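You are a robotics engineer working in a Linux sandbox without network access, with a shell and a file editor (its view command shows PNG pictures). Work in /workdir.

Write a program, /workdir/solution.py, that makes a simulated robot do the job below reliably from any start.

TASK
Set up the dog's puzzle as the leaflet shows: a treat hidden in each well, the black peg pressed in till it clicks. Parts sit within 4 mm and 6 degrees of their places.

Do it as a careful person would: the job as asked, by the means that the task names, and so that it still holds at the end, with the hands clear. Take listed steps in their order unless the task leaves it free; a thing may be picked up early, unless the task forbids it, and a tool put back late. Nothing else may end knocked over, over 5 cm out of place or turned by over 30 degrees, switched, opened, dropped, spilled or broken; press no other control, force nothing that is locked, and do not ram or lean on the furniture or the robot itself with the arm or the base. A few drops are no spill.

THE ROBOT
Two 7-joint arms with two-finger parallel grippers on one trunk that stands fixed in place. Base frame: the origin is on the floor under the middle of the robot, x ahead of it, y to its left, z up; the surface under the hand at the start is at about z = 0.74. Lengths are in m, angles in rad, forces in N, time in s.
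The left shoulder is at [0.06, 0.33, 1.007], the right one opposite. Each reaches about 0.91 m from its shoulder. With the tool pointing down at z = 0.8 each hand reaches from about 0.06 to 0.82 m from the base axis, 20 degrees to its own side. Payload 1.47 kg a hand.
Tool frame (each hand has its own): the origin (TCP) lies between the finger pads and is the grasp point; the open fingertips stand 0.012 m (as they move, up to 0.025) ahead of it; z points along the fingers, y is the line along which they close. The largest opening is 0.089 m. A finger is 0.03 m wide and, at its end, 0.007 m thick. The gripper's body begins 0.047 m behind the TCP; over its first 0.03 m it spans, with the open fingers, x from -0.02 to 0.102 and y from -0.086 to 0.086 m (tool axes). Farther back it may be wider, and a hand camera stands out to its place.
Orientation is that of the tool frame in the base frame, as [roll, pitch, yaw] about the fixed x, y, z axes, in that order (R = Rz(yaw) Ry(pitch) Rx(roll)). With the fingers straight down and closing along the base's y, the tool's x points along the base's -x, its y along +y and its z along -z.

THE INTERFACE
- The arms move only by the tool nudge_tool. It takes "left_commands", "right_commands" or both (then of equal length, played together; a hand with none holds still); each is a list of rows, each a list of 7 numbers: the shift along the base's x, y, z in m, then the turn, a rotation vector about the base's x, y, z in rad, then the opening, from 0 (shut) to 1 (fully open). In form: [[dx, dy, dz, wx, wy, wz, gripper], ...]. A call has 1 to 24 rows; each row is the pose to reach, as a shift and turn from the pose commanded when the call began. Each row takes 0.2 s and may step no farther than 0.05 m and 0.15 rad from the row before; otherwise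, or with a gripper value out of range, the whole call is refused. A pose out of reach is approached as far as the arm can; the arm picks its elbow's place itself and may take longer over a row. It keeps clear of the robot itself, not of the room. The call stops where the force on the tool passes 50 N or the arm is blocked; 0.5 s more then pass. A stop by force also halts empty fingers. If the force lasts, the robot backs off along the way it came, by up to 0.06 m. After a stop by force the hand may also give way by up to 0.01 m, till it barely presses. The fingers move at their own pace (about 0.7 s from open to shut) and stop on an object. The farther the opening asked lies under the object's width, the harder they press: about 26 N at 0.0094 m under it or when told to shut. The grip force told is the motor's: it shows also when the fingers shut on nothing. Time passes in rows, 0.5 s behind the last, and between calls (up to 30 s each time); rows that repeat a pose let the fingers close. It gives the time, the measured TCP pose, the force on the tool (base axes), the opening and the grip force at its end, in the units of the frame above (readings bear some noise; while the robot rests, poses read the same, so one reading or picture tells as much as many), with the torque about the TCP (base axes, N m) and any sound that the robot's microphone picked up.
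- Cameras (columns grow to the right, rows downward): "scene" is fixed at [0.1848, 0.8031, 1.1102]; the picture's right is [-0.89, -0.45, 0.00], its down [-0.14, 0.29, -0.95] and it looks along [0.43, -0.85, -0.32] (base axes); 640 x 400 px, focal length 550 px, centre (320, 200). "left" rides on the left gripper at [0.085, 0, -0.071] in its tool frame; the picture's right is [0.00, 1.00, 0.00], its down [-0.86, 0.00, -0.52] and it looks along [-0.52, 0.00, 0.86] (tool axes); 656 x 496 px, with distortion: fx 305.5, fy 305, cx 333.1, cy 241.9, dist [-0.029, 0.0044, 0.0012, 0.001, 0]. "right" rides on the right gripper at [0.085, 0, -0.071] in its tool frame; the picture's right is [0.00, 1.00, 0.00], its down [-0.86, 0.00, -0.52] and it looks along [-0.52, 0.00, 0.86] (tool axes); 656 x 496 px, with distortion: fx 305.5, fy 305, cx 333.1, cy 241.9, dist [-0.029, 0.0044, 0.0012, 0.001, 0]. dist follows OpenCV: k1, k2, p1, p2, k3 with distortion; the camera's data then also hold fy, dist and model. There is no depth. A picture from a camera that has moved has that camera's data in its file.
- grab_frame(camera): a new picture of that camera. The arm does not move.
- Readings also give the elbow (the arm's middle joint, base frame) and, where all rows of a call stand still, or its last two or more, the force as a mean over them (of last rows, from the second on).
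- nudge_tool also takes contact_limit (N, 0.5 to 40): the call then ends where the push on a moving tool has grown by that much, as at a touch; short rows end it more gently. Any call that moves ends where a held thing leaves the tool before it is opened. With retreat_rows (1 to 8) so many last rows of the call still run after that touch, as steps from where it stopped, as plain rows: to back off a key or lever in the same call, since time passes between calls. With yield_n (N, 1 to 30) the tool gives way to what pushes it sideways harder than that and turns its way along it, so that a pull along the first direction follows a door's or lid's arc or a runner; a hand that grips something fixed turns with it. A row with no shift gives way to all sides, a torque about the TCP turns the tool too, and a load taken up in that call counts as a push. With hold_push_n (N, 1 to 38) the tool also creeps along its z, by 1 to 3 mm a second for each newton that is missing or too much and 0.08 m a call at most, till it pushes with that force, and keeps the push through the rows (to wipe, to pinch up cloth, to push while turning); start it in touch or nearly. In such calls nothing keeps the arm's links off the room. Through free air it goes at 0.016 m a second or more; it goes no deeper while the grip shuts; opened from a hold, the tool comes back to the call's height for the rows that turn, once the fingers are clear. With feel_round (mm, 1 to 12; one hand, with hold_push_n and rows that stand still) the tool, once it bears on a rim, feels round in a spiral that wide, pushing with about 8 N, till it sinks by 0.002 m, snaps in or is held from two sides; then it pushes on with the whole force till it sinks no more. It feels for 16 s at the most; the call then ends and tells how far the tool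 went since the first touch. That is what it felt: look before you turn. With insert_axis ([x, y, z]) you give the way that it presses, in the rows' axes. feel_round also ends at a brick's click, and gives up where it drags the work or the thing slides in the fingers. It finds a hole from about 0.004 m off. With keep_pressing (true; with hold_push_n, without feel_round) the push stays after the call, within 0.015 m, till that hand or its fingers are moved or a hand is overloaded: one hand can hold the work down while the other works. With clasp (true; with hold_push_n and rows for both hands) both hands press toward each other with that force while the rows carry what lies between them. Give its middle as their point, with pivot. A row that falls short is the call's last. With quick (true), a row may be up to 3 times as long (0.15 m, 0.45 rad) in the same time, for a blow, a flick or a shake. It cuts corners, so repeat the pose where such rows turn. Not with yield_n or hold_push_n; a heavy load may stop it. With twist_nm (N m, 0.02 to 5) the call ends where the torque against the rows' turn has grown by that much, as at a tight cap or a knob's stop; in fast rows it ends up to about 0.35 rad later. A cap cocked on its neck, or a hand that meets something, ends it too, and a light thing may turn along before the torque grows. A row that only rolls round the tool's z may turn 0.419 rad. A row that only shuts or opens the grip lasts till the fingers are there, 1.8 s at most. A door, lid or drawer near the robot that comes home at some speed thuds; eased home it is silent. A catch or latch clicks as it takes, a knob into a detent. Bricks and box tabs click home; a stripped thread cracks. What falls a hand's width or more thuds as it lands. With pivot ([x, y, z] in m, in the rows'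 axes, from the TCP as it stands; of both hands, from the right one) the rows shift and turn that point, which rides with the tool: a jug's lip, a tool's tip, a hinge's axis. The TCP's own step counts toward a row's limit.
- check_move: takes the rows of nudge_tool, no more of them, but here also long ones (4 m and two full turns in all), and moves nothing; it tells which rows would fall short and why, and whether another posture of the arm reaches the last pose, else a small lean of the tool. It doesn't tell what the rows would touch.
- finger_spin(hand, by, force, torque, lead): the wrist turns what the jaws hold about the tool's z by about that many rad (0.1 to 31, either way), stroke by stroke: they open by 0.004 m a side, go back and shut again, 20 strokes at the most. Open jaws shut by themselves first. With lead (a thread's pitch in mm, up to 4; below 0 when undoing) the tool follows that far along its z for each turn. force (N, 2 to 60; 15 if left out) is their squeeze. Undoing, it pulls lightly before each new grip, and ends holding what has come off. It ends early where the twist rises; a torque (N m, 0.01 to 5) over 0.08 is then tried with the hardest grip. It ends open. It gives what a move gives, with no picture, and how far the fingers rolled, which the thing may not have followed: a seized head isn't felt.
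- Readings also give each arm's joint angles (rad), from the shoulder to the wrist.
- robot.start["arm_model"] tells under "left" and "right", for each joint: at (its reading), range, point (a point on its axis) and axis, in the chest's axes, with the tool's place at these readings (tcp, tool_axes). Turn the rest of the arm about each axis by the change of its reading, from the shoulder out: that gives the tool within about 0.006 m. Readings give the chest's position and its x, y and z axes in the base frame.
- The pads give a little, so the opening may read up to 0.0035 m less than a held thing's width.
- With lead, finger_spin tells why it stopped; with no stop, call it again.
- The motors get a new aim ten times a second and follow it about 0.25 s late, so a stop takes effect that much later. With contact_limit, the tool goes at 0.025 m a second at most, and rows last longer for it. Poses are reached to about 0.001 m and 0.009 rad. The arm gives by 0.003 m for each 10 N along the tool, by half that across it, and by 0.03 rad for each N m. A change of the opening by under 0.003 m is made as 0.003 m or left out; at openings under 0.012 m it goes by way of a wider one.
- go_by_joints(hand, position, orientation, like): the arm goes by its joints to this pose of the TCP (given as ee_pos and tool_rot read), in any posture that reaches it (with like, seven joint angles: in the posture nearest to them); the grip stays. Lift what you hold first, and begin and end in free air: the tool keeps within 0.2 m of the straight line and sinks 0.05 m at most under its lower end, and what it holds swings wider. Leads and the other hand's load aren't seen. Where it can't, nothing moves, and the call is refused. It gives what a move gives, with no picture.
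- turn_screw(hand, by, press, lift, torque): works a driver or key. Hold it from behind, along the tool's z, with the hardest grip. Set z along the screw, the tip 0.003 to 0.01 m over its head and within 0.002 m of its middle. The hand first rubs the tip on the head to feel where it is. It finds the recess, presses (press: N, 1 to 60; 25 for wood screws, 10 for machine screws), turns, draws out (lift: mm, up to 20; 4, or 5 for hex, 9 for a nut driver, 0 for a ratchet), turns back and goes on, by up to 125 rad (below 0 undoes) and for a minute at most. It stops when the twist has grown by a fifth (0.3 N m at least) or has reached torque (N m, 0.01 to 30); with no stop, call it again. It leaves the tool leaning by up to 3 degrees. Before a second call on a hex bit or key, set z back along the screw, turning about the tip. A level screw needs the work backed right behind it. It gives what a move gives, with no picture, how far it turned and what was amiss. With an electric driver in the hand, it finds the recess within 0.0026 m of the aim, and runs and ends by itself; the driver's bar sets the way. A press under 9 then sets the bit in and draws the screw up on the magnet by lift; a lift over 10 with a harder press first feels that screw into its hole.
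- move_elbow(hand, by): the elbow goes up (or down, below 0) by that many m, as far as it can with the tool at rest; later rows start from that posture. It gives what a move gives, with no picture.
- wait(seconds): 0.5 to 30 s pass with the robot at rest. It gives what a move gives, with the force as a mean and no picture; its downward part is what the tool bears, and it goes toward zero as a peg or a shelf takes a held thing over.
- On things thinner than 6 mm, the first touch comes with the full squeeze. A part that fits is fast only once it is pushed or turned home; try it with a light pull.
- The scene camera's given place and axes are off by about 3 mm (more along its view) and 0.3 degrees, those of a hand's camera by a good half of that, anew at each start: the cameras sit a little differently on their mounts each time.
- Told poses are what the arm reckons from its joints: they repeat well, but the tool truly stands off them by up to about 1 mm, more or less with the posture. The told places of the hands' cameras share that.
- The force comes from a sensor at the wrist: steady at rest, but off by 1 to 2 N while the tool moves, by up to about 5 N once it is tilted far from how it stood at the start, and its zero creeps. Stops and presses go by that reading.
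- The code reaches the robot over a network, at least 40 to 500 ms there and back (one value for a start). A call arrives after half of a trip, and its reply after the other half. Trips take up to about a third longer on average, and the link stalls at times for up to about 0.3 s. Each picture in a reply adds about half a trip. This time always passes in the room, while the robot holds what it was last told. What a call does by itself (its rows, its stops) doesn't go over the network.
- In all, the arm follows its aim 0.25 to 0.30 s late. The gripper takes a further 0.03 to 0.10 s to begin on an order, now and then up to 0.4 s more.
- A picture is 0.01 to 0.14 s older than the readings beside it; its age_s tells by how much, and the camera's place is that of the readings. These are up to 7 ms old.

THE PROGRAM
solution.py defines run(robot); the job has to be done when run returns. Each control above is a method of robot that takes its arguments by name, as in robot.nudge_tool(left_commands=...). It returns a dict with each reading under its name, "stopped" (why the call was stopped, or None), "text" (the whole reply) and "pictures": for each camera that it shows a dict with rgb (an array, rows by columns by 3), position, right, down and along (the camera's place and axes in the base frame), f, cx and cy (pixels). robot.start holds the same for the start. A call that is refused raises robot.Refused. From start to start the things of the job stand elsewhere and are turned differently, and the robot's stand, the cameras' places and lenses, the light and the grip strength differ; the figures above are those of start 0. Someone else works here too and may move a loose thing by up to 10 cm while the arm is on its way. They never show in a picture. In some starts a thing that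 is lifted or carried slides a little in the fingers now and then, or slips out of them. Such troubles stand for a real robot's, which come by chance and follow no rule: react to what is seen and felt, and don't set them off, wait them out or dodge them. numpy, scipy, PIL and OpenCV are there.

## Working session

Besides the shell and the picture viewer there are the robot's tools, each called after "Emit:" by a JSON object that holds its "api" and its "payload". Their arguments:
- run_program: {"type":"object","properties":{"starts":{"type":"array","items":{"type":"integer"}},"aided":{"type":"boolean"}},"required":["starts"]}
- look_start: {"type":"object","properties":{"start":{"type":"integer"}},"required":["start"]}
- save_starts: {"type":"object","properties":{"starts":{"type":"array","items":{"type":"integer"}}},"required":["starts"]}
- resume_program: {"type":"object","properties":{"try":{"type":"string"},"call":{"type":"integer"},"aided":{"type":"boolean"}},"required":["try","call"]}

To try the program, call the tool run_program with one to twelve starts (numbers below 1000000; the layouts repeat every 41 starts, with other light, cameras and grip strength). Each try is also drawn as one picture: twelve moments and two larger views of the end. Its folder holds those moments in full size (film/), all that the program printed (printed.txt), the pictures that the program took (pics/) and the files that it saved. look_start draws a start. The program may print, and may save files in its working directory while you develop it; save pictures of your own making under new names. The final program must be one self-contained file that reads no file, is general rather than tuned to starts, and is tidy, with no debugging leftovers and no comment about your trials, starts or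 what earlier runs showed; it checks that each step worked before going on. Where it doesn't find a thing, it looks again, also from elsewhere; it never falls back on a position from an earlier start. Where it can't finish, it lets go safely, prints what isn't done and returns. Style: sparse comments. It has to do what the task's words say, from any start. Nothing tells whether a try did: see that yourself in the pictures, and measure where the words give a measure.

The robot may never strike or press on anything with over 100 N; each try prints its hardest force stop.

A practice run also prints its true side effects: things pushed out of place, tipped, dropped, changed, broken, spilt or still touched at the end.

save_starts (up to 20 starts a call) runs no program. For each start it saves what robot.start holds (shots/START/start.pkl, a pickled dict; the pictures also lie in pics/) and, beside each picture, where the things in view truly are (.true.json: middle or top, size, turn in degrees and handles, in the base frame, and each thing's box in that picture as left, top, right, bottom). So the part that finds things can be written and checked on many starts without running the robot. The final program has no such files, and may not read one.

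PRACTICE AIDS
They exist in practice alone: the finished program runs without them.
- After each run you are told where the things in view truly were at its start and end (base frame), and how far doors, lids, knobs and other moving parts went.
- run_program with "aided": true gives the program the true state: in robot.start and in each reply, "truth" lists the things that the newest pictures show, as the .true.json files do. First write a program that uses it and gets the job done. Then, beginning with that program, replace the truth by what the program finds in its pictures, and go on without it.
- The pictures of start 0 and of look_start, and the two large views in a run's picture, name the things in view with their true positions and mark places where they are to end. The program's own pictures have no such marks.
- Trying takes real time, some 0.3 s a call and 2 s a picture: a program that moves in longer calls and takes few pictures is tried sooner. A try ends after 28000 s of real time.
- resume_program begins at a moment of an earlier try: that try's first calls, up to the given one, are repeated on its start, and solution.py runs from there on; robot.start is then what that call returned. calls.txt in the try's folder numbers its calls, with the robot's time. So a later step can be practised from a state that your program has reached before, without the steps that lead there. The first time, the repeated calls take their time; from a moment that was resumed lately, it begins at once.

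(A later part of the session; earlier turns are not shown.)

```bash
cd /workdir; cat src/c_search.py src/d_arm.py
```

```text
def support(board, T, view):
    """The share of matching edges among those that fix the board along, or across, its length."""
    edges = view.edges(board, T, 3)
    misfit = view.misfit(edges, T)
    good = (abs(misfit) < 2) & (edges[:, 7] > 0.2)
    say = [(view.misfit(edges, T @ frame(step)) - misfit) ** 2 for step in MM * np.eye(3)[:2]]
    return min(weight[good].sum() / (weight.sum() + 10) for weight in say)


def calibrate(board, views):
    """Fits the camera's seat on its mount together with the board; returns the seat and the match."""
    spread = np.array([0.02, 0.02, 0, 0, 0, 0.2, 0.002, 0.002, 0.003, 0.003, 0.003, 0.003])
    x = np.zeros(12)

    def pose(x):
        return levelled(board.T) @ frame(x[:3], x[3:6])

    def residuals(x):
        seat = frame(x[6:9], x[9:])
        return np.concatenate([v.misfit(e, pose(x), inverse(v.told @ seat)) for v, e in zip(views, edges)])

    for reach in (12, 8, 5, 3, 3):
        edges = [view.edges(board, pose(x), reach) for view in views]
        weights = np.concatenate([e[:, 7] for e in edges])
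        x = robust_step(residuals, x, spread, 0.2 * weights, reach / 4)
        for view in views:
            view.remount(x[6:])
    return x[6:], min(np.mean((abs(v.misfit(e, pose(x))) < 1.5) & (e[:, 7] > 0.25)) if len(e) else 0
                      for v, e in zip(views, edges))


# ---------------------------------------------------------------- finding things

def spot_board(view):
    """The board's likeliest pose by its three coloured rings, as (score, pose)."""
    cell = 0.003
    x, y = np.meshgrid(np.arange(0.15, 0.95, cell), np.arange(-0.6, 0.6, cell), indexing="ij")
    uv = view.project(np.stack([x, y, 0 * x + TABLE_Z + FLOOR * MM], -1))
    r = np.hypot(*np.mgrid[-15:16, -15:16]) * cell / MM
    ring, around = abs(r - 31) < 3, (abs(r - 22) < 3) | (abs(r - 40) < 3)
    kernel = (ring / ring.sum() - around / around.sum()).astype(np.float32)
    match = {c: cv2.filter2D(view.sample(view.colour(c) * ~view.hidden, uv), -1, kernel) for c in ROUND_WELLS}
    best, found = 0.0, None
    for yaw in np.radians(np.arange(0, 360, 2.0)):
        turn = frame(w=UP * yaw)[:2, :2]
        total = sum(np.roll(match[c], -np.round(turn @ at * MM / cell).astype(int), (0, 1))
                    for c, at in ROUND_WELLS.items())
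        k = np.unravel_index(total.argmax(), total.shape)
        if total[k] > best:
            best, found = total[k], frame((x[k], y[k], TABLE_Z), UP * yaw)
    return best, found


def spot_leaflet(views):
    """The leaflet's pose from the white rim of its lower half, or None."""
    rim = [(6, y, 0, -1) for y in np.linspace(-195, 195, 14)]
    rim += [(s, 202 * k, k, 0) for s in np.linspace(15, 150, 10) for k in (-1, 1)]
    s, y, sideways, upward = np.array(rim).T
    inner = MM * np.c_[0.5 * s, y, 0.87 * s]
    outer = inner + 22 * MM * np.c_[0.5 * upward, sideways, 0.87 * upward]
    feet = np.array([(x, y, TABLE_Z) for x in np.arange(0.7, 1.0, 0.007) for y in np.arange(-0.4, 0.4, 0.01)])
    best, found = 8, None
    for yaw in np.radians(np.arange(-21, 22, 3.0)):
        total = np.zeros(len(feet))
        for view in views:
            a, b = (view.project(feet[:, None] + apply(frame(w=UP * yaw), P)) for P in (inner, outer))
            paper = view.colour("paper")
            total += (view.free(a) * view.free(b) * (view.sample(paper, a) - view.sample(paper, b))).sum(1)
        if total.max() > best:
            best, found = total.max(), frame(feet[total.argmax()], UP * yaw)
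    return found


def resting(thing, turn):
    """The thing's pose, so turned, on a level surface at z = 0 with its middle over the origin."""
    T = frame(-apply(turn, thing.middle)) @ turn
    T[2, 3] -= apply(T, thing.points)[:, 2].min()
    return T


def leaning(towards, by):
    return frame(w=UP * towards) @ frame(w=(0, by, 0))


def resting_poses(thing):
    around = np.arange({"peg": 8, "slider": 4, "lid": 1}.get(thing.kind, 2)) * PI / 4
    return [resting(thing, leaning(yaw, PEG_LEAN if thing.kind == "peg" else 0)) for yaw in around]


def overlap(thing, T, views):
    """How well the thing's silhouettes and the patches of its colour there agree, from 0 to 1."""
    common = either = 0
    for view in views:
        inside, near = (view.mask(thing.solid(T), grow) & ~view.hidden for grow in (0, 5))
        colour = view.colour(thing.colour)
        common, either = common + colour[inside].sum(), either + inside.sum() + colour[near & ~inside].sum()
    return common / max(either, 60)


def in_sight(thing, T, view):
    return view.free(view.project(apply(T, thing.points))).mean()


def patches(view, colour, thinnest):
    """Size and middle, in pixels, of the colour's patches that are at least so thick."""
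    mask = ((view.colour(colour) > 0.5) & ~view.hidden).astype(np.uint8)
    mask = cv2.morphologyEx(mask, cv2.MORPH_CLOSE, np.ones((3, 3)))
    thin = int(thinnest * view.scale) | 1
    mask = cv2.morphologyEx(mask, cv2.MORPH_OPEN, cv2.getStructuringElement(cv2.MORPH_ELLIPSE, (thin, thin)))
    _, _, stats, middles = cv2.connectedComponentsWithStats(mask)
    return [(area, uv) for area, uv in zip(stats[1:, 4], middles[1:]) if area >= 25]


def glimpses(thing, view, level, thinnest=0.0):
    """Places, so many mm over the table, where a patch has the thing's colour and size, with its area."""
    lying = resting_poses(thing)[0]
    height = apply(lying, thing.points)[:, 2].mean()
    for area, uv in patches(view, thing.colour, thinnest):
        there = frame(view.on_plane(uv, TABLE_Z + level * MM + height)[0] - height * UP)
        if on_table(there[:3, 3]) and 0.35 < area / max(view.mask(thing.solid(there @ lying)).sum(), 1) < 2.6:
            yield there, area


def spot(thing, view):
    """Poses at which the picture shows such a thing resting on the table, as (score, pose), best first."""
    found = []
    for there, area in glimpses(thing, view, DISH_FLOOR if thing.kind == "treat" else 0):
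        reach = int(np.clip(0.2 * np.sqrt(area), 4, 14))
        score, T = best_fit(thing, [there @ T for T in resting_poses(thing)], [view], FLAT, (reach, reach, 4, 3))
        found.append((score * in_sight(thing, T, view), T))
    return sorted((pair for pair in found if pair[0] > 0.3), key=lambda pair: -pair[0])


def carve(thing, views, near):
    """Likely poses of a thing near a point, however it is turned: they fill what has its colour in all pictures."""
    cells = grid(*[(-90, 90)] * 3, [61] * 3)
    shown = 1.0 * (near[2] + cells[:, 2] > TABLE_Z)
    for view in views:
        uv = view.project(near + cells).reshape(61, -1, 2)
        shown *= np.where(view.free(uv), 0.1 + 0.9 * view.sample(view.colour(thing.colour), uv), 0.5).ravel()
    places = np.argsort(-gaussian_filter(shown.reshape(61, 61, 61), 2).ravel() * (norm(cells) < 0.05))[:400]
    body = grid(*zip(thing.points.min(0) / MM, thing.points.max(0) / MM), [9] * 3)
    body = body[np.any([Delaunay(piece).find_simplex(body) >= 0 for piece in thing.pieces], 0)]
    found = []
    for turn in Rotation.random(800, np.random.default_rng(0)).as_rotvec():
        T = frame(w=turn) @ frame(-body.mean(0))
        filled = shown[places[:, None] + np.round(apply(T, body) / 0.003).astype(int) @ (61 * 61, 61, 1)].mean(1)
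        found.append((filled.max(), frame(near + cells[places[filled.argmax()]]) @ T))
    poses, found = [], [T for _, T in sorted(found, key=lambda pair: -pair[0])[:120]]
    for T in sorted(found, key=lambda T: -overlap(thing, T, views)):
        if len(poses) < 6 and all(T[:3, 2] @ other[:3, 2] < 0.94 for other in poses):
            poses.append(T)
    return poses + [T @ frame(w=UP * PI / 2) for T in poses if thing.kind == "slider"]


def best_fit(thing, starts, views, spread, reaches):
    """The best of the fits that don't sink into the table, as (score, pose)."""
    best = (0.0, starts[0])
    for start in starts:
        T, share = fit(thing, start, views, spread, reaches)
        if share > max(best[0], 0.2) and apply(T, thing.points)[:, 2].min() > TABLE_Z - 0.005:
            best = max(best, (share * overlap(thing, T, views), T), key=lambda pair: pair[0])
    return best


def squares(view, T, span):
    """How well an even, sharp-edged square like a treat's top shows at each mm of a plane: scores, yaws, places."""
    x, y = np.mgrid[-span[0] - 12:span[0] + 13, -span[1] - 12:span[1] + 13]
    places = MM * np.stack([x, y, 0 * x], -1)
    image = np.log(view.sample(view.rgb, view.project(apply(T, places))) + 0.04)
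    u, v = np.mgrid[-12:13, -12:13]
    yaws, sides = np.arange(60) * PI / 30, []
    for yaw in yaws:
        out, along = u * np.cos(yaw) + v * np.sin(yaw), v * np.cos(yaw) - u * np.sin(yaw)
        inner, outer = (np.maximum(1 - abs(out - d), 0) * (abs(along) < 5.5) for d in (7, 9.8))
        sides.append(norm(cv2.filter2D(image, -1, inner / inner.sum() - outer / outer.sum())))
    weakest = np.array(sides).reshape(4, 15, *x.shape).min(0)
    mean, power = (cv2.blur(image ** n, (11, 11)) for n in (1, 2))
    scores = weakest.max(0) - np.sqrt(np.maximum(power - mean ** 2, 0).sum(-1))
    return [result[12:-12, 12:-12] for result in (scores, yaws[weakest.argmax(0)], places)]


def on_table(p):
    return 0.2 < p[0] < 1.03 and -0.68 < p[1] < 0.6


# ---------------------------------------------------------------- room to move

GRIPPER_BODY = np.vstack([grid((-24, 24), (-50, 50), (-45, -45), (3, 5, 1)),
                          grid((-55, -55), (-25, 25), (-116, -72), (1, 3, 3)),
                          grid((72, 108), (-20, 20), (-95, -57), (3, 3, 2)),
                          lathe((40, -135), (45, -190), (50, -240), sides=10)])


def hand_points(opening):
    """Points on the fingers' ends, and on the bulk of the hand behind them."""
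    w, t = opening / 2 / MM, fingertip(opening) / MM
    tips = np.vstack([grid((-15, 15), (w, w + 7), (t, t), (7, 3, 1)),
                      grid((-15, 15), (w, w + 7), (t - 30, t - 5), (2, 2, 6)),
                      grid((-10, 10), (w + 14, w + 14), (t - 35, t - 7), (3, 1, 4))])
    links = np.vstack([grid((-15, 15), (w + 18, w + 18), (t - 43, t - 43), (2, 1, 1)),
                       grid((-7, 7), (w + 42, w + 42), (t - 58, t - 58), (2, 1, 1))])
    return np.vstack([tips, tips * (1, -1, 1)]), np.vstack([links, links * (1, -1, 1), GRIPPER_BODY])


class Heights:
    """Height maps of everything on the table: true to size, and with a safety margin."""
    CELL, ORIGIN, SIZE = 0.0015, np.array([-0.3, -0.95]), (1000, 1270)

    def __init__(self, things):
        self.fine = np.full(self.SIZE, TABLE_Z, np.float32)
        pieces, self.to_leaflet = [], frame((-9, 0, 0))
        for thing in things:
            if thing.kind == "leaflet":
                self.to_leaflet = inverse(thing.T)
                pieces += [apply(thing.T, box((0.5 * s - 8, 190), (-216, 216), (0, 0.87 * s + 9)))
                           for s in range(0, 301, 10)]
            else:
                pieces += thing.solid()
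        pieces += [box((1070, 1300), (-1000, 1000), (0, 3000)), box((-300, 1300), (-1000, -720), (0, 3000))]
        for piece in sorted(pieces, key=lambda P: P[:, 2].max()):
            corners = np.round((piece[:, 1::-1] - self.ORIGIN[::-1]) / self.CELL * 8).astype(np.int32)
            cv2.fillConvexPoly(self.fine, cv2.convexHull(corners), float(piece[:, 2].max()), cv2.LINE_8, 3)
        self.wide = cv2.dilate(self.fine, cv2.getStructuringElement(cv2.MORPH_ELLIPSE, (15, 15)))

    def under(self, P, wide=False):
        i = np.clip(np.round((P[..., :2] - self.ORIGIN) / self.CELL).astype(int), 0, np.array(self.SIZE) - 1)
        return (self.wide if wide else self.fine)[i[..., 0], i[..., 1]]

    def gap(self, P, wide=False):
        return (P[..., 2] - self.under(P, wide)).min(-1)

    def berth(self, P):
        """How far the points keep from the leaflet, which a light touch would topple."""
        x, y, z = np.moveaxis(apply(self.to_leaflet, P), -1, 0)
        return norm(np.maximum(np.stack([0.5 * z - 0.87 * x, abs(y) - 0.21, z - 0.261], -1), 0)).min(-1)


def line(a, b, count):
    """Poses from just after a up to b, for whole batches: (n, count, 6)."""
    a, b = np.broadcast_arrays(np.atleast_2d(a), np.atleast_2d(b))
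    return a[:, None] + (b - a)[:, None] * (np.arange(1, count + 1) / count)[:, None]


CROSSING = range(2, 20)     # a path's poses between its rise and its descent


def raised(pose, by):
    return pose + np.multiply.outer(by, (0, 0, 1, 0, 0, 0))


# ---------------------------------------------------------------- one arm

class Arm:
    def __init__(self, robot, side):
        self.robot, self.side = robot, side
        model, chest = robot.start["arm_model"][side], np.array(robot.start["chest position"])
        self.zero, self.range = np.array(model["at"]), np.array(model["range"])
        self.points, self.tcp = np.array(model["point"]) + chest, np.array(model["tcp"]) + chest
        self.axes = np.array(model["axis"]) / norm(np.array(model["axis"]))[:, None]
        self.tool_axes = np.array(model["tool_axes"]).T
        self.skew = np.cross(np.eye(3), self.axes[:, None])
        self.shoulder = self.points[0]
        self.mount, self.grey, self.other = np.zeros(6), None, None
        self.widest = robot.start[side + "_opening"]
        self.width = self.widest
        self.read(robot.start)
        self.aim, self.parked_q = self.tool, self.q
        self.load, self.held = None, None

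    def read(self, reply):
        self.reply = reply
        self.tool = frame(reply[self.side + "_ee_pos"])
        self.tool[:3, :3] = Rotation.from_euler("xyz", reply[self.side + "_tool_rot"]).as_matrix()
        self.q = np.array(reply[self.side + "_joint angles"])
        self.opening = reply[self.side + "_opening"]
        usual = heading(self.tool[:3, 3] - self.shoulder) + self.q[6] * np.sign(self.axes[6, 2])
        yaw = usual + wrap(heading(self.tool[:3, 1]) + PI / 2 - usual)
        self.pose = np.r_[self.tool[:3, 3], yaw, np.arctan2(self.tool[2, 0], -self.tool[2, 2]),
                          -np.arcsin(self.tool[2, 1])]

    def unwound(self, poses):
        """The same poses, with the yaw at which the wrist is least wound up."""
        poses = np.array(poses, float)
        outward = heading(poses[..., :3] - self.shoulder)
        poses[..., 3] = outward + wrap(poses[..., 3] - outward)
        return poses

    def kinematics(self, q):
        R, t = np.tile(np.eye(3), (len(q), 1, 1)), np.zeros((len(q), 3))
        points, axes = [], []
        for angle, point, axis, K in zip((q - self.zero).T, self.points, self.axes, self.skew):
            points.append(R @ point + t)
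            axes.append(R @ axis)
            R = R @ (np.eye(3) + np.sin(angle)[:, None, None] * K + (1 - np.cos(angle))[:, None, None] * (K @ K))
            t = points[-1] - R @ point
        return R @ self.tcp + t, R @ self.tool_axes, np.stack(points, 1), np.stack(axes, 1)

    def solve(self, q, poses, rounds=2, level=0.0):
        """Least joint motion to the poses, as the robot does it; level draws the elbow upright."""
        goal = tool_axes(poses)
        for _ in range(rounds):
            p, R, points, axes = self.kinematics(q)
            miss = np.c_[poses[:, :3] - p, np.cross(R, goal, axis=1).sum(2) / 2]
            J = np.concatenate([np.cross(axes, p[:, None] - points), axes], 2)
            pull = np.zeros_like(q)
            pull[:, 2] = -level * q[:, 2]
            wanted = (miss - (pull[:, None] @ J)[:, 0])[..., None]
            step = J @ np.linalg.solve(J.transpose(0, 2, 1) @ J + 1e-5 * np.eye(6), wanted)
            q = q + np.clip(pull + step[..., 0], -0.5, 0.5)
        return q

    def skeleton(self, q):
        p, _, points, _ = self.kinematics(q)
        elbow, wrist, flange = points[:, 3], points[:, 4], points[:, 6]
        return np.stack([elbow, (2 * elbow + wrist) / 3, (elbow + 2 * wrist) / 3, wrist,
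                         (wrist + flange) / 2, flange, (flange + p) / 2, p], 1)

    def rehearse(self, q, paths, heights, opening, loads):
        """Cost of each path (infinite where it can't be done) and its last joints; loads are points on the tool."""
        q = np.array(np.broadcast_to(q, (len(paths), 7)))
        cost, strain = np.zeros(len(paths)), np.zeros(len(paths))
        tips, bulk = hand_points(opening)
        neighbour = self.other.skeleton(self.other.parked_q[None])[0]

        def margins(q):
            return np.c_[q[:, 5] - 0.2, q[:, 3] - 0.56, 2.98 - q[:, 3],
                         np.minimum(q - self.range[:, 0], self.range[:, 1] - q)[:, [0, 1, 2, 4, 6]] - 0.1]

        least = np.minimum(margins(q) - 0.03, 0)
        for k in range(paths.shape[1]):
            live = np.flatnonzero(np.isfinite(cost))
            if not len(live):
                break
            poses, before = paths[live, k], q[live]
            q[live] = now = self.solve(before, poses)
            bones, axes = self.skeleton(now), tool_axes(poses).transpose(0, 2, 1)
            fine, coarse, load = (poses[:, None, :3] + points @ axes for points in (tips, bulk, loads[live]))
            room = margins(now)
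            ok = ((room > least[live]).all(1) & (norm(bones[:, -1] - poses[:, :3]) < 0.003)
                  & (heights.gap(fine) > 0.0008) & (heights.gap(coarse, True) > 0.008)
                  & (heights.gap(bones[:, :4], True) > 0.08) & (heights.berth(bones[:, :6]) > 0.075)
                  & (norm(bones[:, :, None] - neighbour).min((1, 2)) > 0.2))
            berth = heights.berth(np.concatenate([fine, coarse, load], 1))
            cost[live] += (1 if k in CROSSING else 0.2) * (0.014 / np.maximum(berth, 0.008)) ** 3
            if k in CROSSING:
                ok &= (berth > 0.008) & (heights.gap(load) > 0.005)
            tight = np.maximum(1 - room / (0.3, 0.3, 0.2, 0.3, 0.3, 0.3, 0.3, 0.6), 0).sum(1)
            tight += 0.5 * (heights.gap(fine, True) < 0) + 0.5 * (heights.gap(coarse, True) < 0.02)
            strain[live] = np.maximum(strain[live], tight)
            cost[live] += np.where(ok, 0.1 * abs(now - before) @ (1, 1, 2, 1, 2, 1, 1), np.inf)
        return cost + strain, q

    def nudge(self, tools, **options):
        turn = self.aim[:3, :3].T
        rows = [[*(T[:3, 3] - self.aim[:3, 3]), *Rotation.from_matrix(T[:3, :3] @ turn).as_rotvec(),
                 self.width / self.widest] for T in tools]
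        reply = self.robot.nudge_tool(**{self.side + "_commands": np.array(rows).tolist()}, **options)
        self.read(reply)
        self.other.read(reply)
        slack = inverse(tools[-1]) @ self.tool
        turned = Rotation.from_matrix(slack[:3, :3]).as_rotvec()
        arrived = not reply["stopped"] and norm(slack[:3, 3]) < 0.004 and norm(turned) < 0.03
        self.aim = tools[-1] @ frame(0.3 * slack[:3, 3], 0.3 * turned) if arrived else self.tool
        return arrived

    def follow(self, path, step=0.03, **options):
        """Moves through the poses; tells whether the tool got to the last."""
        path = np.vstack([self.pose, path])
        legs = np.diff(path, axis=0)
        along = np.r_[0, np.cumsum(np.maximum(norm(legs[:, :3]) / step, norm(legs[:, 3:]) / 0.125) + 1e-9)]
        marks = np.linspace(0, along[-1], int(np.ceil(along[-1])) + 1)[1:]
        tools = [tool_frame(pose) for pose in np.stack([np.interp(marks, along, column) for column in path.T], 1)]
        tools.append(tools[-1])
        chunks = np.array_split(np.array(tools), -(-len(tools) // 24))
        return all(self.nudge(chunk, **options) for chunk in chunks)

    def move(self, path, step=0.03, **options):
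        if not self.follow(path, step, **options):
            raise Trouble("the %s hand was held up" % self.side)

    def rise(self, by):
        """Goes straight up, slowly at first."""
        self.follow([raised(self.pose, by)], 0.012)

    def grip(self, width):
        self.width = min(width, self.widest)
        self.nudge([self.aim] * 2)

    def push(self, force, rows, **options):
        """Bears straight down for a while; tells whether that made a sound."""
        self.nudge([self.aim] * rows, hold_push_n=force, insert_axis=[0, 0, -1], **options)
        self.aim = self.tool
        return bool(self.reply.get("heard"))

    def look(self, reply=None):
        picture = (reply or self.robot.grab_frame(camera=self.side))["pictures"][self.side]
        view = View(picture, self.tool, self.opening, self.mount, self.grey)
        self.grey = view.grey
        return view

    def swing_to(self, pose):
        """Goes by the joints to the pose, with the elbow upright; a wide swing is made only well above the table."""
        outward, sense = heading(pose[:3] - self.shoulder), np.sign(self.axes[0, 2])
        seed = np.array([[sense * outward, 0.2, 0, 1.8, 0, 1.14, sense * (outward - pose[3])]])
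        like = self.solve(seed, pose[None], 30, 0.3)[0]
        sound = (abs(like) < (2, 1.9, 0.3, 3, 2, 3, 2.9)).all() and like[5] > 0.3
        if sound and (min(pose[2], self.pose[2]) > TABLE_Z + 0.22 or abs(like - self.q).max() < 1.0):
            angles = Rotation.from_matrix(tool_axes(pose)).as_euler("xyz")
            try:
                self.read(self.robot.go_by_joints(hand=self.side, position=pose[:3].tolist(),
                                                  orientation=angles.tolist(), like=like.tolist()))
                self.aim = self.tool
            except self.robot.Refused:
                pass
```

```bash
cd /workdir; cat src/e_places.py src/f_scene.py src/g_motion.py
```

```text
# ---------------------------------------------------------------- grasps and places

CARRY = 0.08
# Per kind, in mm: the grip point's height on the thing, its width there, the opening to come with,
# and the height on the thing that the fingers must stay above.
GRIPS = {"treat": (12.5, 17, 30, 6.5), "slider": (28, 21, 42, 16), "lid": (33, 21, 44, 16), "peg": (45, 23, 38, -99)}
RIM_GRIPS = {"slider": (3.5, 56, 74, -99), "lid": (9.5, 52, 70, -99)}      # for when it lies on its knob
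BY_SHAFT, BY_ENDS = (12, 13, 26, -99), (26, 52, 66, -99)                    # for a peg that is hemmed in
GENTLE = 0.0125     # the opening to ask for on a treat, which is brittle
TILTS = (0, 0.18, 0.35, 0.5, 0.62, 0.74, 0.84, 0.93)
ASIDES = MM * np.array([0, -4, 4, -8, 8, -11, 11])


def tipped(thing):
    return thing.kind in RIM_GRIPS and lean(thing.T) > 1.2


def grip_of(thing):
    return MM * np.array(thing.grip or (RIM_GRIPS if tipped(thing) else GRIPS)[thing.kind])


def grip_point(thing, T=None):
    return apply(thing.T if T is None else T, UP * grip_of(thing)[0])


def grasps(thing, heights, yaw=0.0):
    """Tool poses that take the thing by its knob, rim, head or upper half."""
    if thing.kind == "treat":
        square = heading(thing.T[:3, 0]) + np.arange(4) * PI / 2
        poses = deepest(thing, heights, square, TILTS[:4])
        for askew in (0, 0.2, 0.4, 0.6, 0.78):
            if not len(poses):
                poses = np.vstack([deepest(thing, heights, np.r_[square - askew, square + askew], TILTS[:5], aside)
                                   for aside in ASIDES])
        return poses
    if lean(thing.T) < 0.1:
        yaws = yaw + np.arange(24) * PI / 12
        stretched = [deepest(thing, heights, yaws, [TILTS[-2]], aside) for aside in (-0.002, 0.003)]
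        return np.vstack([deepest(thing, heights, yaws, TILTS), *stretched])
    if thing.grip is BY_ENDS:
        yaws = heading(thing.T[:3, 2]) + np.array([-PI, PI]) / 2
        return np.vstack([deepest(thing, heights, yaws, TILTS[:4], aside) for aside in ASIDES])
    poses = []
    for roll in (0,) if thing.kind == "slider" else (0, -0.14, 0.14, -0.26, 0.26):      # about its axis, for reach
        askew = np.arcsin(np.clip(np.tan(roll) / np.tan(lean(thing.T)), -1, 1))
        yaws = heading(thing.T[:3, 2]) + np.array([askew, PI - askew])
        poses.append(deepest(thing, heights, yaws, TILTS + (-0.18, -0.35, -0.5), roll=roll))
    return np.vstack(poses)


def deepest(thing, heights, yaws, tilts, aside=None, roll=0.0):
    """For each yaw and tilt the deepest grasp that there is room for, if any; aside is off the pads' middle."""
    _, width, opening, floor = grip_of(thing)
    poses = np.array([[(0, 0, 0, yaw, tilt, roll)] * 12 for tilt in tilts for yaw in yaws], float)
    axes, tilt = tool_axes(poses), poses[..., 4]
    inward = np.linspace(0.012, 0.003 if lean(thing.T) > 0.1 else 0.001, 12) + 0 * tilt
    aside = np.clip(-0.02 * tilt, -0.008, 0.008) if aside is None else aside + 0 * tilt
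    on_pad = np.stack([aside, 0 * tilt, fingertip(width) - inward], -1)
    poses[..., :3] = grip_point(thing) - (axes @ on_pad[..., None])[..., 0]
    tips, bulk = (poses[..., None, :3] + np.vstack(points) @ axes.swapaxes(-1, -2)
                  for points in zip(hand_points(width), hand_points(opening)))
    own = apply(inverse(thing.T), tips)
    room = ((heights.gap(tips) > 0.002) & (heights.gap(bulk, True) > 0.009)
            & ((own[..., 2] > floor) | (norm(own[..., :2]) > 0.04)).all(-1))
    return poses[np.arange(len(poses)), room.argmax(1)][room.any(1)]


class Place:
    """A pose to set a thing down in, given in the board's frame or else the base's."""

    def __init__(self, T, board=None, period=None, cost=0.0):
        self.T, self.board, self.period, self.cost = T, board, period, cost

    def pose(self):
        return self.board.T @ self.T if self.board else self.T

    def tools(self, thing, held, near=None):
        """Tool poses that put the thing there, or the one nearest to a yaw; held is its pose in the tool's frame."""
        T, axis = self.pose(), held[:3, 2]
        level = np.array([0, 0, 0, 0, np.arctan2(axis[0], -axis[2]), -np.arcsin(axis[1])])
        if thing.grip is BY_ENDS:
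            yaws, tilts, level = np.array([heading(T[:3, 2]) + np.sign(axis[1]) * PI / 2]), 0, np.zeros(6)
        elif lean(T) > 0.1:
            yaws, tilts = heading(T[:3, 2]) + np.array([0, PI]), wrap(level[4] + lean(T) * np.array([-1, 1]))
        elif self.period:
            yaws = heading(T[:3, 0]) - heading(tool_axes(level) @ held[:3, 0]) + np.arange(0, 6.2, self.period)
            tilts = level[4]
        else:
            yaws, tilts = (near or 0) + np.arange(18) * PI / 9, level[4]
        poses = np.tile(level, (len(yaws), 1))
        poses[:, 3], poses[:, 4] = (near or 0) + wrap(yaws - (near or 0)), tilts
        poses[:, :3] = T[:3, 3] - tool_axes(poses) @ held[:3, 3]
        if not self.board:
            poses[:, 2] = TABLE_Z - lowest(thing, held, poses)
        return poses if near is None else poses[abs(poses[:, 3] - near).argmin()]


def lowest(thing, held, poses):
    """Height of the held thing's lowest point over the TCP."""
    return (tool_axes(poses)[..., 2, :] @ apply(held, thing.points).T).min(-1)


def on_board(at, z):
    return frame(MM * np.array([*at, z]))


# The sliders end a little deeper than their wells' middles, which leaves the peg room.
SLIDER_HOMES = {c: on_board((x, CHANNEL_Y), FLOOR) for c, x in zip(CHANNEL_WELLS, (-110.3, -59.6, -8.8))}
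LID_HOMES = {c: on_board(at, FLOOR - 7) for c, at in ROUND_WELLS.items()}
# A treat is let go where the fingers stay clear of the board and of the channel's lips.
TREAT_DROPS = {c: on_board(at, FLOOR + (3 if c in CHANNEL_WELLS else -3)) for c, at in WELLS.items()}
PEG_DROP = on_board(PEG_HOLE, FLOOR - 8)


def cruise(start, ends, height):
    """Paths that rise to the height, cross over and come down to the ends."""
    start, ends = np.broadcast_arrays(np.atleast_2d(start), np.atleast_2d(ends))
    a, b = (raised(pose, np.maximum(height - pose[:, 2], 0)) for pose in (start, ends))
    return np.concatenate([line(start, a, CROSSING.start), line(a, b, len(CROSSING)), line(b, ends, 3)], 1)


def variants(paths, shoulder):
    """Crossings as they are, with less tilt in their middle to spare the wrist, and drawn in towards the shoulder."""
    eased, drawn = paths.copy(), paths.copy()
    phase = np.linspace(0, PI, len(CROSSING) + 1)[1:]
    eased[:, CROSSING, 4] *= 1 - 0.85 * np.sin(phase) ** 2
    a, b = (paths[:, k - 1, None, :2] for k in (CROSSING.start, CROSSING.stop))
    along = a + (b - a) * np.sin(phase[:, None] / 2) ** 2
    drawn[:, CROSSING, :2] = along + 0.2 * np.sin(phase[:, None]) * (shoulder[:2] - along)
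    return np.concatenate([paths, eased, drawn])


# ---------------------------------------------------------------- what is where

SURE = {"treat": 0.4, "slider": 0.45, "lid": 0.5, "peg": 0.3, "block": 0.5}
# How far a thing may shift and turn in the fingers, along and about the tool's axes.
PLAY = {"slider": (0.003, 0.001, 0.003, 0.03, 0.04, 0.03), "lid": (0.003, 0.001, 0.003, 0.03, 0.04, 0.03),
        "peg": (0.0015, 0.0007, 0.0015, 0.02, 0.015, 0.02)}


def new_treat():
    return Thing("treat", "treat", "brown")


def in_channel(pose):
    """Whether a slider at this pose on the board lies in the channel, which then sets its height and turn."""
    x, y, z = pose[:3, 3] / MM
    square = lean(pose) < 0.1 and abs(wrap(heading(pose[:3, 0]), PI)) < 0.2
    return z < FLOOR + 6 and (abs(y - CHANNEL_Y) < 12 if x < 65 else square and abs(y - CHANNEL_Y) < 6)


class Scene:
    def __init__(self):
        self.board = Thing("board", "board", "timber")
        self.leaflet = Thing("leaflet", "leaflet", "paper")
        self.block = Thing("peg block", "block", "brown")
        self.peg = Thing("peg", "peg", "black")
        self.sliders = {c: Thing(c + " slider", "slider", c) for c in CHANNEL_WELLS}
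        self.lids = {c: Thing(c + " lid", "lid", c) for c in ROUND_WELLS}
        self.parts = [*self.sliders.values(), *self.lids.values(), self.peg]
        self.treats, self.dish = [], []
        self.riding = {}        # what lies on the board, with its pose there

    def things(self, *but):
        every = [self.board, self.leaflet, self.block, *self.parts, *self.treats]
        return [thing for thing in every if thing.T is not None and thing not in but]

    def heights(self, *but):
        return Heights(self.things(*but))

    def solids(self, *but):
        return [piece for thing in self.things(*but) for piece in thing.solid()]

    def look(self, arm):
        view = arm.look()
        if self.board.T is not None:
            view.wood = view.mask(self.board.solid())
        return view

    def point(self, at, z):
        return apply(self.board.T, MM * np.array([*at, z]))

    def over_board(self, p):
        return (abs(apply(inverse(self.board.T), p)[:2]) < (0.15, 0.095)).all()

    def lookalikes(self, thing):
        """The pieces of other things that have this one's colour."""
        if thing.kind == "lid":
            return [apply(self.board.T, piece) for piece in ring_pieces(ROUND_WELLS[thing.colour])]
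        return self.solids(thing, self.leaflet, *self.parts) if thing.kind == "treat" else []

    def isolate(self, thing, view, T):
        """The picture without the things that may hide part of this one or be taken for it."""
        eye, middle = view.T[:3, 3], apply(T, thing.middle)
        pieces = [piece for piece in self.solids(thing, self.board, self.leaflet)
                  if norm(piece.mean(0) - eye) < norm(middle - eye)]
        if self.over_board(middle) and lean(T) < 0.1 and T[2, 3] < TABLE_Z + (FLOOR + 4) * MM:
            pieces += [apply(self.board.T, rail) for rail in RAILS]
        return view.without(pieces + self.lookalikes(thing))

    def record(self, thing, T):
        thing.T, thing.missing = T, False
        self.riding.pop(thing, None)
        if self.over_board(thing.centre):
            pose = inverse(self.board.T) @ T
            if thing.kind == "slider" and in_channel(pose):
                pose = on_board((pose[0, 3] / MM, CHANNEL_Y), FLOOR)
            self.riding[thing], thing.T = pose, self.board.T @ pose

    def set_board(self, T):
        self.board.T = T
        for thing, pose in self.riding.items():
            thing.T = T @ pose

    def track_board(self, view):
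        view = view.without(self.solids(self.board, self.leaflet))
        spread = (0.004, 0.004, 0.0007, 0.001, 0.001, 0.02)
        T = fit(self.board, levelled(self.board.T), [view], spread, (10, 6, 3, 3))[0]
        moved = norm(T[:2, 3] - self.board.T[:2, 3]) > 0.002
        self.board.missing = support(self.board, T, view) < (0.42 if moved else 0.25)
        if not self.board.missing:
            self.set_board(T)
        return not self.board.missing

    def seek_board(self, view):
        score, T = spot_board(view)
        if score > 0.6:
            self.set_board(T)
        return score > 0.6 and self.track_board(view)

    def check_board(self, view):
        if not self.track_board(view):
            raise Trouble("the board is not where it was")

    def note(self, view, but=None):
        """Records the loose things that the picture shows on the table."""
        table = view.without(self.solids(self.block, *self.parts, *self.treats))
        for thing in self.parts + [self.block]:
            if thing in self.riding or thing is but:
                continue
            for score, T in spot(thing, table)[:1]:
                moved = thing.T is not None and 0.01 < norm(apply(T, thing.middle) - thing.centre) < 0.13
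                if score > thing.score or (moved and score > SURE[thing.kind] + 0.15):
                    thing.score, thing.T = score, T
        table = view.without(self.solids(*self.treats))
        for treat in [treat for treat in self.treats if treat is not but and treat not in self.riding]:
            if in_sight(treat, treat.T, table) == 1 and overlap(treat, treat.T, [table]) < 0.1:
                self.treats.remove(treat)
        for score, T in spot(new_treat(), table):
            same = [treat for treat in self.treats if norm(treat.T[:2, 3] - T[:2, 3]) < 0.018]
            if not same and score > 0.5:
                same = [new_treat()]
                self.treats += same
            if same and score > same[0].score:
                same[0].score, same[0].T = score, T

    def note_stray(self, views):
        """Records a treat on the board, where only its shape and height tell it from the wood."""
        ground, best = Heights([self.board, *self.riding]), (0.1, None)
        others = self.solids(self.board, *self.parts)
        browns = [cv2.blur(view.colour("brown") * ~view.without(others).hidden, (11, 11)) for view in views]
        for level in (FLOOR, 39, 46):
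            top = self.board.T @ on_board((0, 0), level + TREAT_HEIGHT)
            scores, yaws, (places, *_) = zip(*(squares(view, top, (150, 95)) for view in views))
            P = apply(top, places)
            scores = np.array(scores) * [v.sample(brown, v.project(P)) > 0.7 for v, brown in zip(views, browns)]
            agreed = np.median(scores, 0) * (abs(ground.under(P) + TREAT_HEIGHT * MM - top[2, 3]) < 0.008)
            i, j = np.unravel_index(agreed.argmax(), agreed.shape)
            if agreed[i, j] > best[0]:
                yaw = yaws[scores[:, i, j].argmax()][i, j]
                best = (agreed[i, j], top @ frame(places[i, j] - TREAT_HEIGHT * MM * UP, UP * yaw))
        if best[1] is not None:
            self.treats.append(new_treat())
            self.record(self.treats[-1], best[1])

    def holds_treat(self, view, colour):
        plane = self.board.T @ on_board(WELLS[colour], WELL_FLOOR + TREAT_HEIGHT)
        scores, _, places = squares(view, plane, (7, 7))
        return scores[norm(places) < 0.0072].max() > 0.19

    def lid_shows(self, view, lid):
        """Whether the lid's colour fills its place and nothing but its ring around that."""
        solid, at = lid.solid(self.board.T @ LID_HOMES[lid.colour]), ROUND_WELLS[lid.colour]
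        shown = ~view.without(self.solids(lid, self.board, self.leaflet)).hidden
        inside = view.mask(solid) & shown
        ring, around = (apply(self.board.T, lathe((r, FLOOR), at=at)) for r in (34, 50))
        beside = view.mask([around]) & ~view.mask(solid + [ring], 4) & shown
        colour = view.colour(lid.colour)
        return colour[inside].sum() - 3 * colour[beside].sum() > 0.6 * inside.sum() > 100

    def sight(self, thing, view):
        """Measures a thing that should show in the picture; tells whether it does."""
        if thing.kind == "treat" and thing in self.riding:
            top = frame(UP * TREAT_HEIGHT * MM)
            scores, yaws, places = squares(view, thing.T @ top, (8, 8))
            k = np.unravel_index(scores.argmax(), scores.shape)
            seen, T = scores[k] > 0.1, thing.T @ frame(places[k], UP * yaws[k])
        else:
            about = frame(thing.centre)
            turn = 0 if thing in self.riding else {"slider": PI / 2, "peg": PI, "treat": PI / 4}.get(thing.kind, 0)
            starts = [about @ frame(w=UP * by) @ inverse(about) @ thing.T for by in {0, turn}]
            if thing.kind == "peg":     # its shadow may pass for its outline
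                starts = [frame(by * np.cross(UP, T[:3, 2])) @ T for T in starts for by in (0, -0.004, 0.004)]
            score, T = best_fit(thing, starts, [self.isolate(thing, view, thing.T)], FLAT, (12, 8, 5, 3, 3))
            seen = score > SURE[thing.kind]
        if seen:
            self.record(thing, T)
        thing.missing = not seen
        return seen

    def measure(self, thing, near, views):
        """Measures a thing that lies near a point, however it is turned; tells whether it is there."""
        starts = carve(thing, [view.without(self.lookalikes(thing)) for view in views], near)
        middle, reaches = apply(starts[0], thing.middle), (16, 12, 8, 5, 3, 3)
        views = [self.isolate(thing, view, starts[0]) for view in views]
        below = frame((*middle[:2], Heights([self.board]).under(middle)))
        score, level = best_fit(thing, [below] + [below @ T for T in resting_poses(thing)], views, LEVEL, reaches)
        better, askew = best_fit(thing, starts + [level], views, LOOSE, reaches[1:])
        on_bare_table = apply(askew, thing.points)[:, 2].min() < TABLE_Z + 0.002 and score > 0.6
        score, T = (better, askew) if better > score + (0.25 if on_bare_table else 0.08) else (score, level)
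        if score > SURE[thing.kind]:
            self.record(thing, T)
            thing.score = 1.0
        return score > SURE[thing.kind]

    def sight_load(self, arm, view):
        """Measures how the held thing sits in the fingers."""
        thing = arm.load
        if thing.kind not in PLAY:
            return
        about = view.tool @ frame(grip_point(thing, arm.held))
        looks = Thing("peg", "peg", "dark") if thing.kind == "peg" else thing     # it mirrors the wood's colour
        T, share = fit(looks, view.tool @ arm.held, [view.without(self.lookalikes(thing))], PLAY[thing.kind],
                       (14, 10, 6, 4, 3, 2), about)
        if share > 0.45:
            arm.held = inverse(view.tool) @ T
        thing.T = arm.tool @ arm.held

    def offset(self, thing, home):
        """A thing's shift from a pose on the board, in the board's axes."""
        return (inverse(self.board.T @ home) @ thing.T)[:3, 3]


# ---------------------------------------------------------------- getting about

class Mover(Scene):
    def __init__(self, robot):
        super().__init__()
        self.robot = robot
        self.left, self.right = self.arms = Arm(robot, "left"), Arm(robot, "right")
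        self.left.other, self.right.other = self.right, self.left
        self.random, self.setbacks = np.random.default_rng(0), 0

    def by_nearness(self, point):
        return sorted(self.arms, key=lambda arm: norm(point - arm.shoulder))

    def route(self, arm, ends, height, heights, opening, q=None, start=None, then=None, loads=None):
        """Rehearses crossings to the ends and the paths that follow them; returns costs, paths and joints."""
        direct = cruise(arm.pose if start is None else start, ends, height)
        q = np.broadcast_to(arm.q if q is None else q, (len(direct), 7))
        paths = variants(direct, arm.shoulder)
        whole = paths if then is None else np.concatenate([paths, np.concatenate([then] * 3)], 1)
        loads = np.zeros((len(direct), 1, 3)) if loads is None else loads
        cost, q = arm.rehearse(np.concatenate([q] * 3), whole, heights, opening, np.concatenate([loads] * 3))
        best = cost.reshape(3, -1).argmin(0) * len(direct) + np.arange(len(direct))
        # After a setback, other ways than the cheapest get their turn.
        variety = 0.4 * min(max(self.setbacks - 1, 0), 3) * self.random.random(len(best))
        return cost[best] + variety, paths[best], q[best]

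    def go(self, arm, ends, extra=0.0):
        """Takes the empty hand to the cheapest of the ends."""
        ends, heights = arm.unwound(ends), self.heights()
        cost, paths, _ = self.route(arm, ends, TABLE_Z + 0.12, heights, arm.width)
        if not np.isfinite(cost).any():
            raise Trouble("the %s hand found no way" % arm.side)
        berth = heights.berth(ends[:, None, :3] + np.vstack(hand_points(arm.width)) @ tool_axes(ends).swapaxes(1, 2))
        best = (cost + extra + 10 * (berth < 0.03)).argmin()
        arm.move(paths[best], 0.04)
        if abs(arm.q[2]) > 0.45 and berth[best] > 0.08:
            arm.swing_to(arm.pose)

    def park(self, arm):
        aside = np.array([0.36, 0.46 * np.sign(arm.shoulder[1]), 1.0])
        if norm(arm.pose[:3] - aside) > 0.01:
            try:
                self.go(arm, [(*aside, yaw, 0, 0) for yaw in np.linspace(-1.5, 1.5, 7)])
            except Trouble:
                arm.rise(max(aside[2] - arm.pose[2], 0))
                arm.swing_to(np.r_[aside, 0, 0, 0])
            arm.parked_q = arm.q
        if norm(arm.pose[:3] - aside) > 0.01:
            raise Trouble("the %s hand could not get out of the way" % arm.side)

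    def view_of(self, arm, point, distance, turn=None, slant=0.0):
        """A picture of the point, about so far slanted from above and so turned from the arm's outward direction."""
        self.park(arm.other)
        outward = heading(np.array(point) - arm.shoulder)
        turns, insistence = np.r_[np.linspace(-2, 2, 9), turn or 0], 0.2 if turn is None else 3
        ends = np.array([(0, 0, 0, outward + by, tilt, 0) for by in turns for tilt in (-0.25, 0, 0.2, 0.4, 0.6, 0.8)])
        angle = CAMERA_PITCH - 0.13
        sight = tool_axes(ends) @ (-np.sin(angle), 0, np.cos(angle))
        ends[:, :3] = point - distance * sight - tool_axes(ends) @ CAMERA
        blocked = self.heights().gap(point - np.linspace(0.025, 0.1, 16)[:, None] * sight[:, None]) < 0
        arm.width = arm.widest
        astray = insistence * abs(ends[:, 3] - outward - turns[-1])
        self.go(arm, ends, 3 * abs(ends[:, 4] + slant - angle) + 3 * blocked + astray)
        return self.look(arm)

    def approaches(self, arm, thing, heights, shift=None):
        """Grasps, with the cost, path and joints of getting over each and of lifting or shifting from there."""
        poses = arm.unwound(grasps(thing, heights))
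        if not len(poses):
            return poses, np.zeros(0), None, None
        overs = raised(poses, 0.05)
        ends = poses if shift is None else poses + np.r_[shift, 0, 0, 0]
        then = np.concatenate([line(overs, poses, 4), line(poses, ends, 1 if shift is None else 8),
                               line(ends, raised(ends, 0.05), 1)], 1)
        cost, paths, joints = self.route(arm, overs, TABLE_Z + 0.11, heights, grip_of(thing)[2], then=then)
        return poses, cost + abs(poses[:, 4:]) @ (1.5, 6), paths, joints

    def delivery(self, arm, thing, places, starts, heights):
        """The cheapest way on from one of the starts, each (cost, pose, joints, held): cost, index, place and path."""
        steep = 3 * (thing.kind == "peg")       # seen from above, its head hides its shaft
        ways = sorted(((start[0] + place.cost + 1.5 * abs(end[4]) + steep * (end[4] > 0.6), i, place, end)
                       for i, start in enumerate(starts) for place in places
                       for end in arm.unwound(place.tools(thing, start[3])) if -0.75 < end[4] < 1.0),
                      key=lambda way: way[0])
        best = (np.inf, None, None, None)
        for first in range(0, len(ways), 200):
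            cost, index, owners, ends = map(np.array, zip(*ways[first:first + 200]))
            if cost[0] + 0.8 >= best[0]:
                break
            _, poses, joints, helds = map(np.array, zip(*(starts[i] for i in index)))
            low = [lowest(thing, held, way).min() for held, way in zip(helds, line(poses, ends, 4))]
            loads = np.array([apply(held, thing.points[::5]) for held in helds])
            more, paths, _ = self.route(arm, ends, TABLE_Z + CARRY - np.array(low), heights,
                                        grip_of(thing)[1] + 0.006, joints, poses, loads=loads)
            k = (cost + more).argmin()
            if cost[k] + more[k] < best[0]:
                best = (cost[k] + more[k], index[k], owners[k], paths[k])
        return best

    def plan(self, thing, places, arms=None):
        """The best way to bring the thing to one of the places: cost, arm, path to the thing and grasp."""
        heights, best = self.heights(thing), (np.inf, None, None, None)
        for arm in arms or self.by_nearness(thing.centre):
            if best[0] < 3:
                break
            poses, cost, paths, joints = self.approaches(arm, thing, heights)
            usable = np.flatnonzero(np.isfinite(cost))
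            starts = [(cost[k], paths[k, -1], joints[k], inverse(tool_frame(poses[k])) @ thing.T) for k in usable]
            total, i, _, _ = self.delivery(arm, thing, places, starts, heights)
            if total < best[0]:
                best = (total, arm, paths[usable[i]], poses[usable[i]])
        return best

    def free_spots(self, thing, arm):
        """Clear places on the table, handiest for the arm first."""
        heights, ring = self.heights(thing), lathe((0, 0), (25, 0), (50, 0), (70, 0), sides=16)
        spots = np.array([(x, y, TABLE_Z) for x in np.arange(0.3, 0.8, 0.03) for y in np.arange(-0.54, 0.5, 0.03)])
        clear = heights.gap(spots[:, None] + ring, True) > -0.001
        for point in self.dish:
            clear &= norm(spots[:, :2] - point[:2]) > 0.11
        spots = spots[clear]
        handy = norm(spots[:, :2] - arm.shoulder[:2] * (1, 0.8) - (0.47, 0))
        chosen = []
        for spot_at in spots[np.argsort(handy)]:
            if all(norm(spot_at - other) > 0.1 for other in chosen):
                chosen.append(spot_at)
        return chosen[:3]

    def stages(self, thing, place):
        """Places on the table from which the thing can be brought to its place, at the cost of that."""
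        was, stages = thing.T, []
        around = np.arange(12) * PI / 6
        # Let go at a slant, a tipped part falls back on its foot; failing that, it is laid where there is room.
        slants = {0.75: 0, 0.95: 0.7, 2.1: 6} if tipped(thing) else {}
        for arm in self.by_nearness(thing.centre):
            for spot_at in self.free_spots(thing, arm):
                for turn in [leaning(yaw, PEG_LEAN) for yaw in around] if thing.kind == "peg" else [np.eye(4)]:
                    thing.T = frame(spot_at - MM * UP) @ resting(thing, turn)       # a little low, for a margin
                    there_already = norm(thing.T[:3, 3] - was[:3, 3]) < 0.01
                    cost = np.inf if there_already else self.plan(thing, [place], [arm])[0]
                    stages.append(Place(thing.T, cost=cost))
                    stages += [Place(thing.T @ leaning(yaw, by), cost=cost + slants[by])
                               for by in slants for yaw in around]
                thing.T = was
                if thing.kind == "peg" and min(stage.cost for stage in stages) < 5:
                    return stages
        return stages
```

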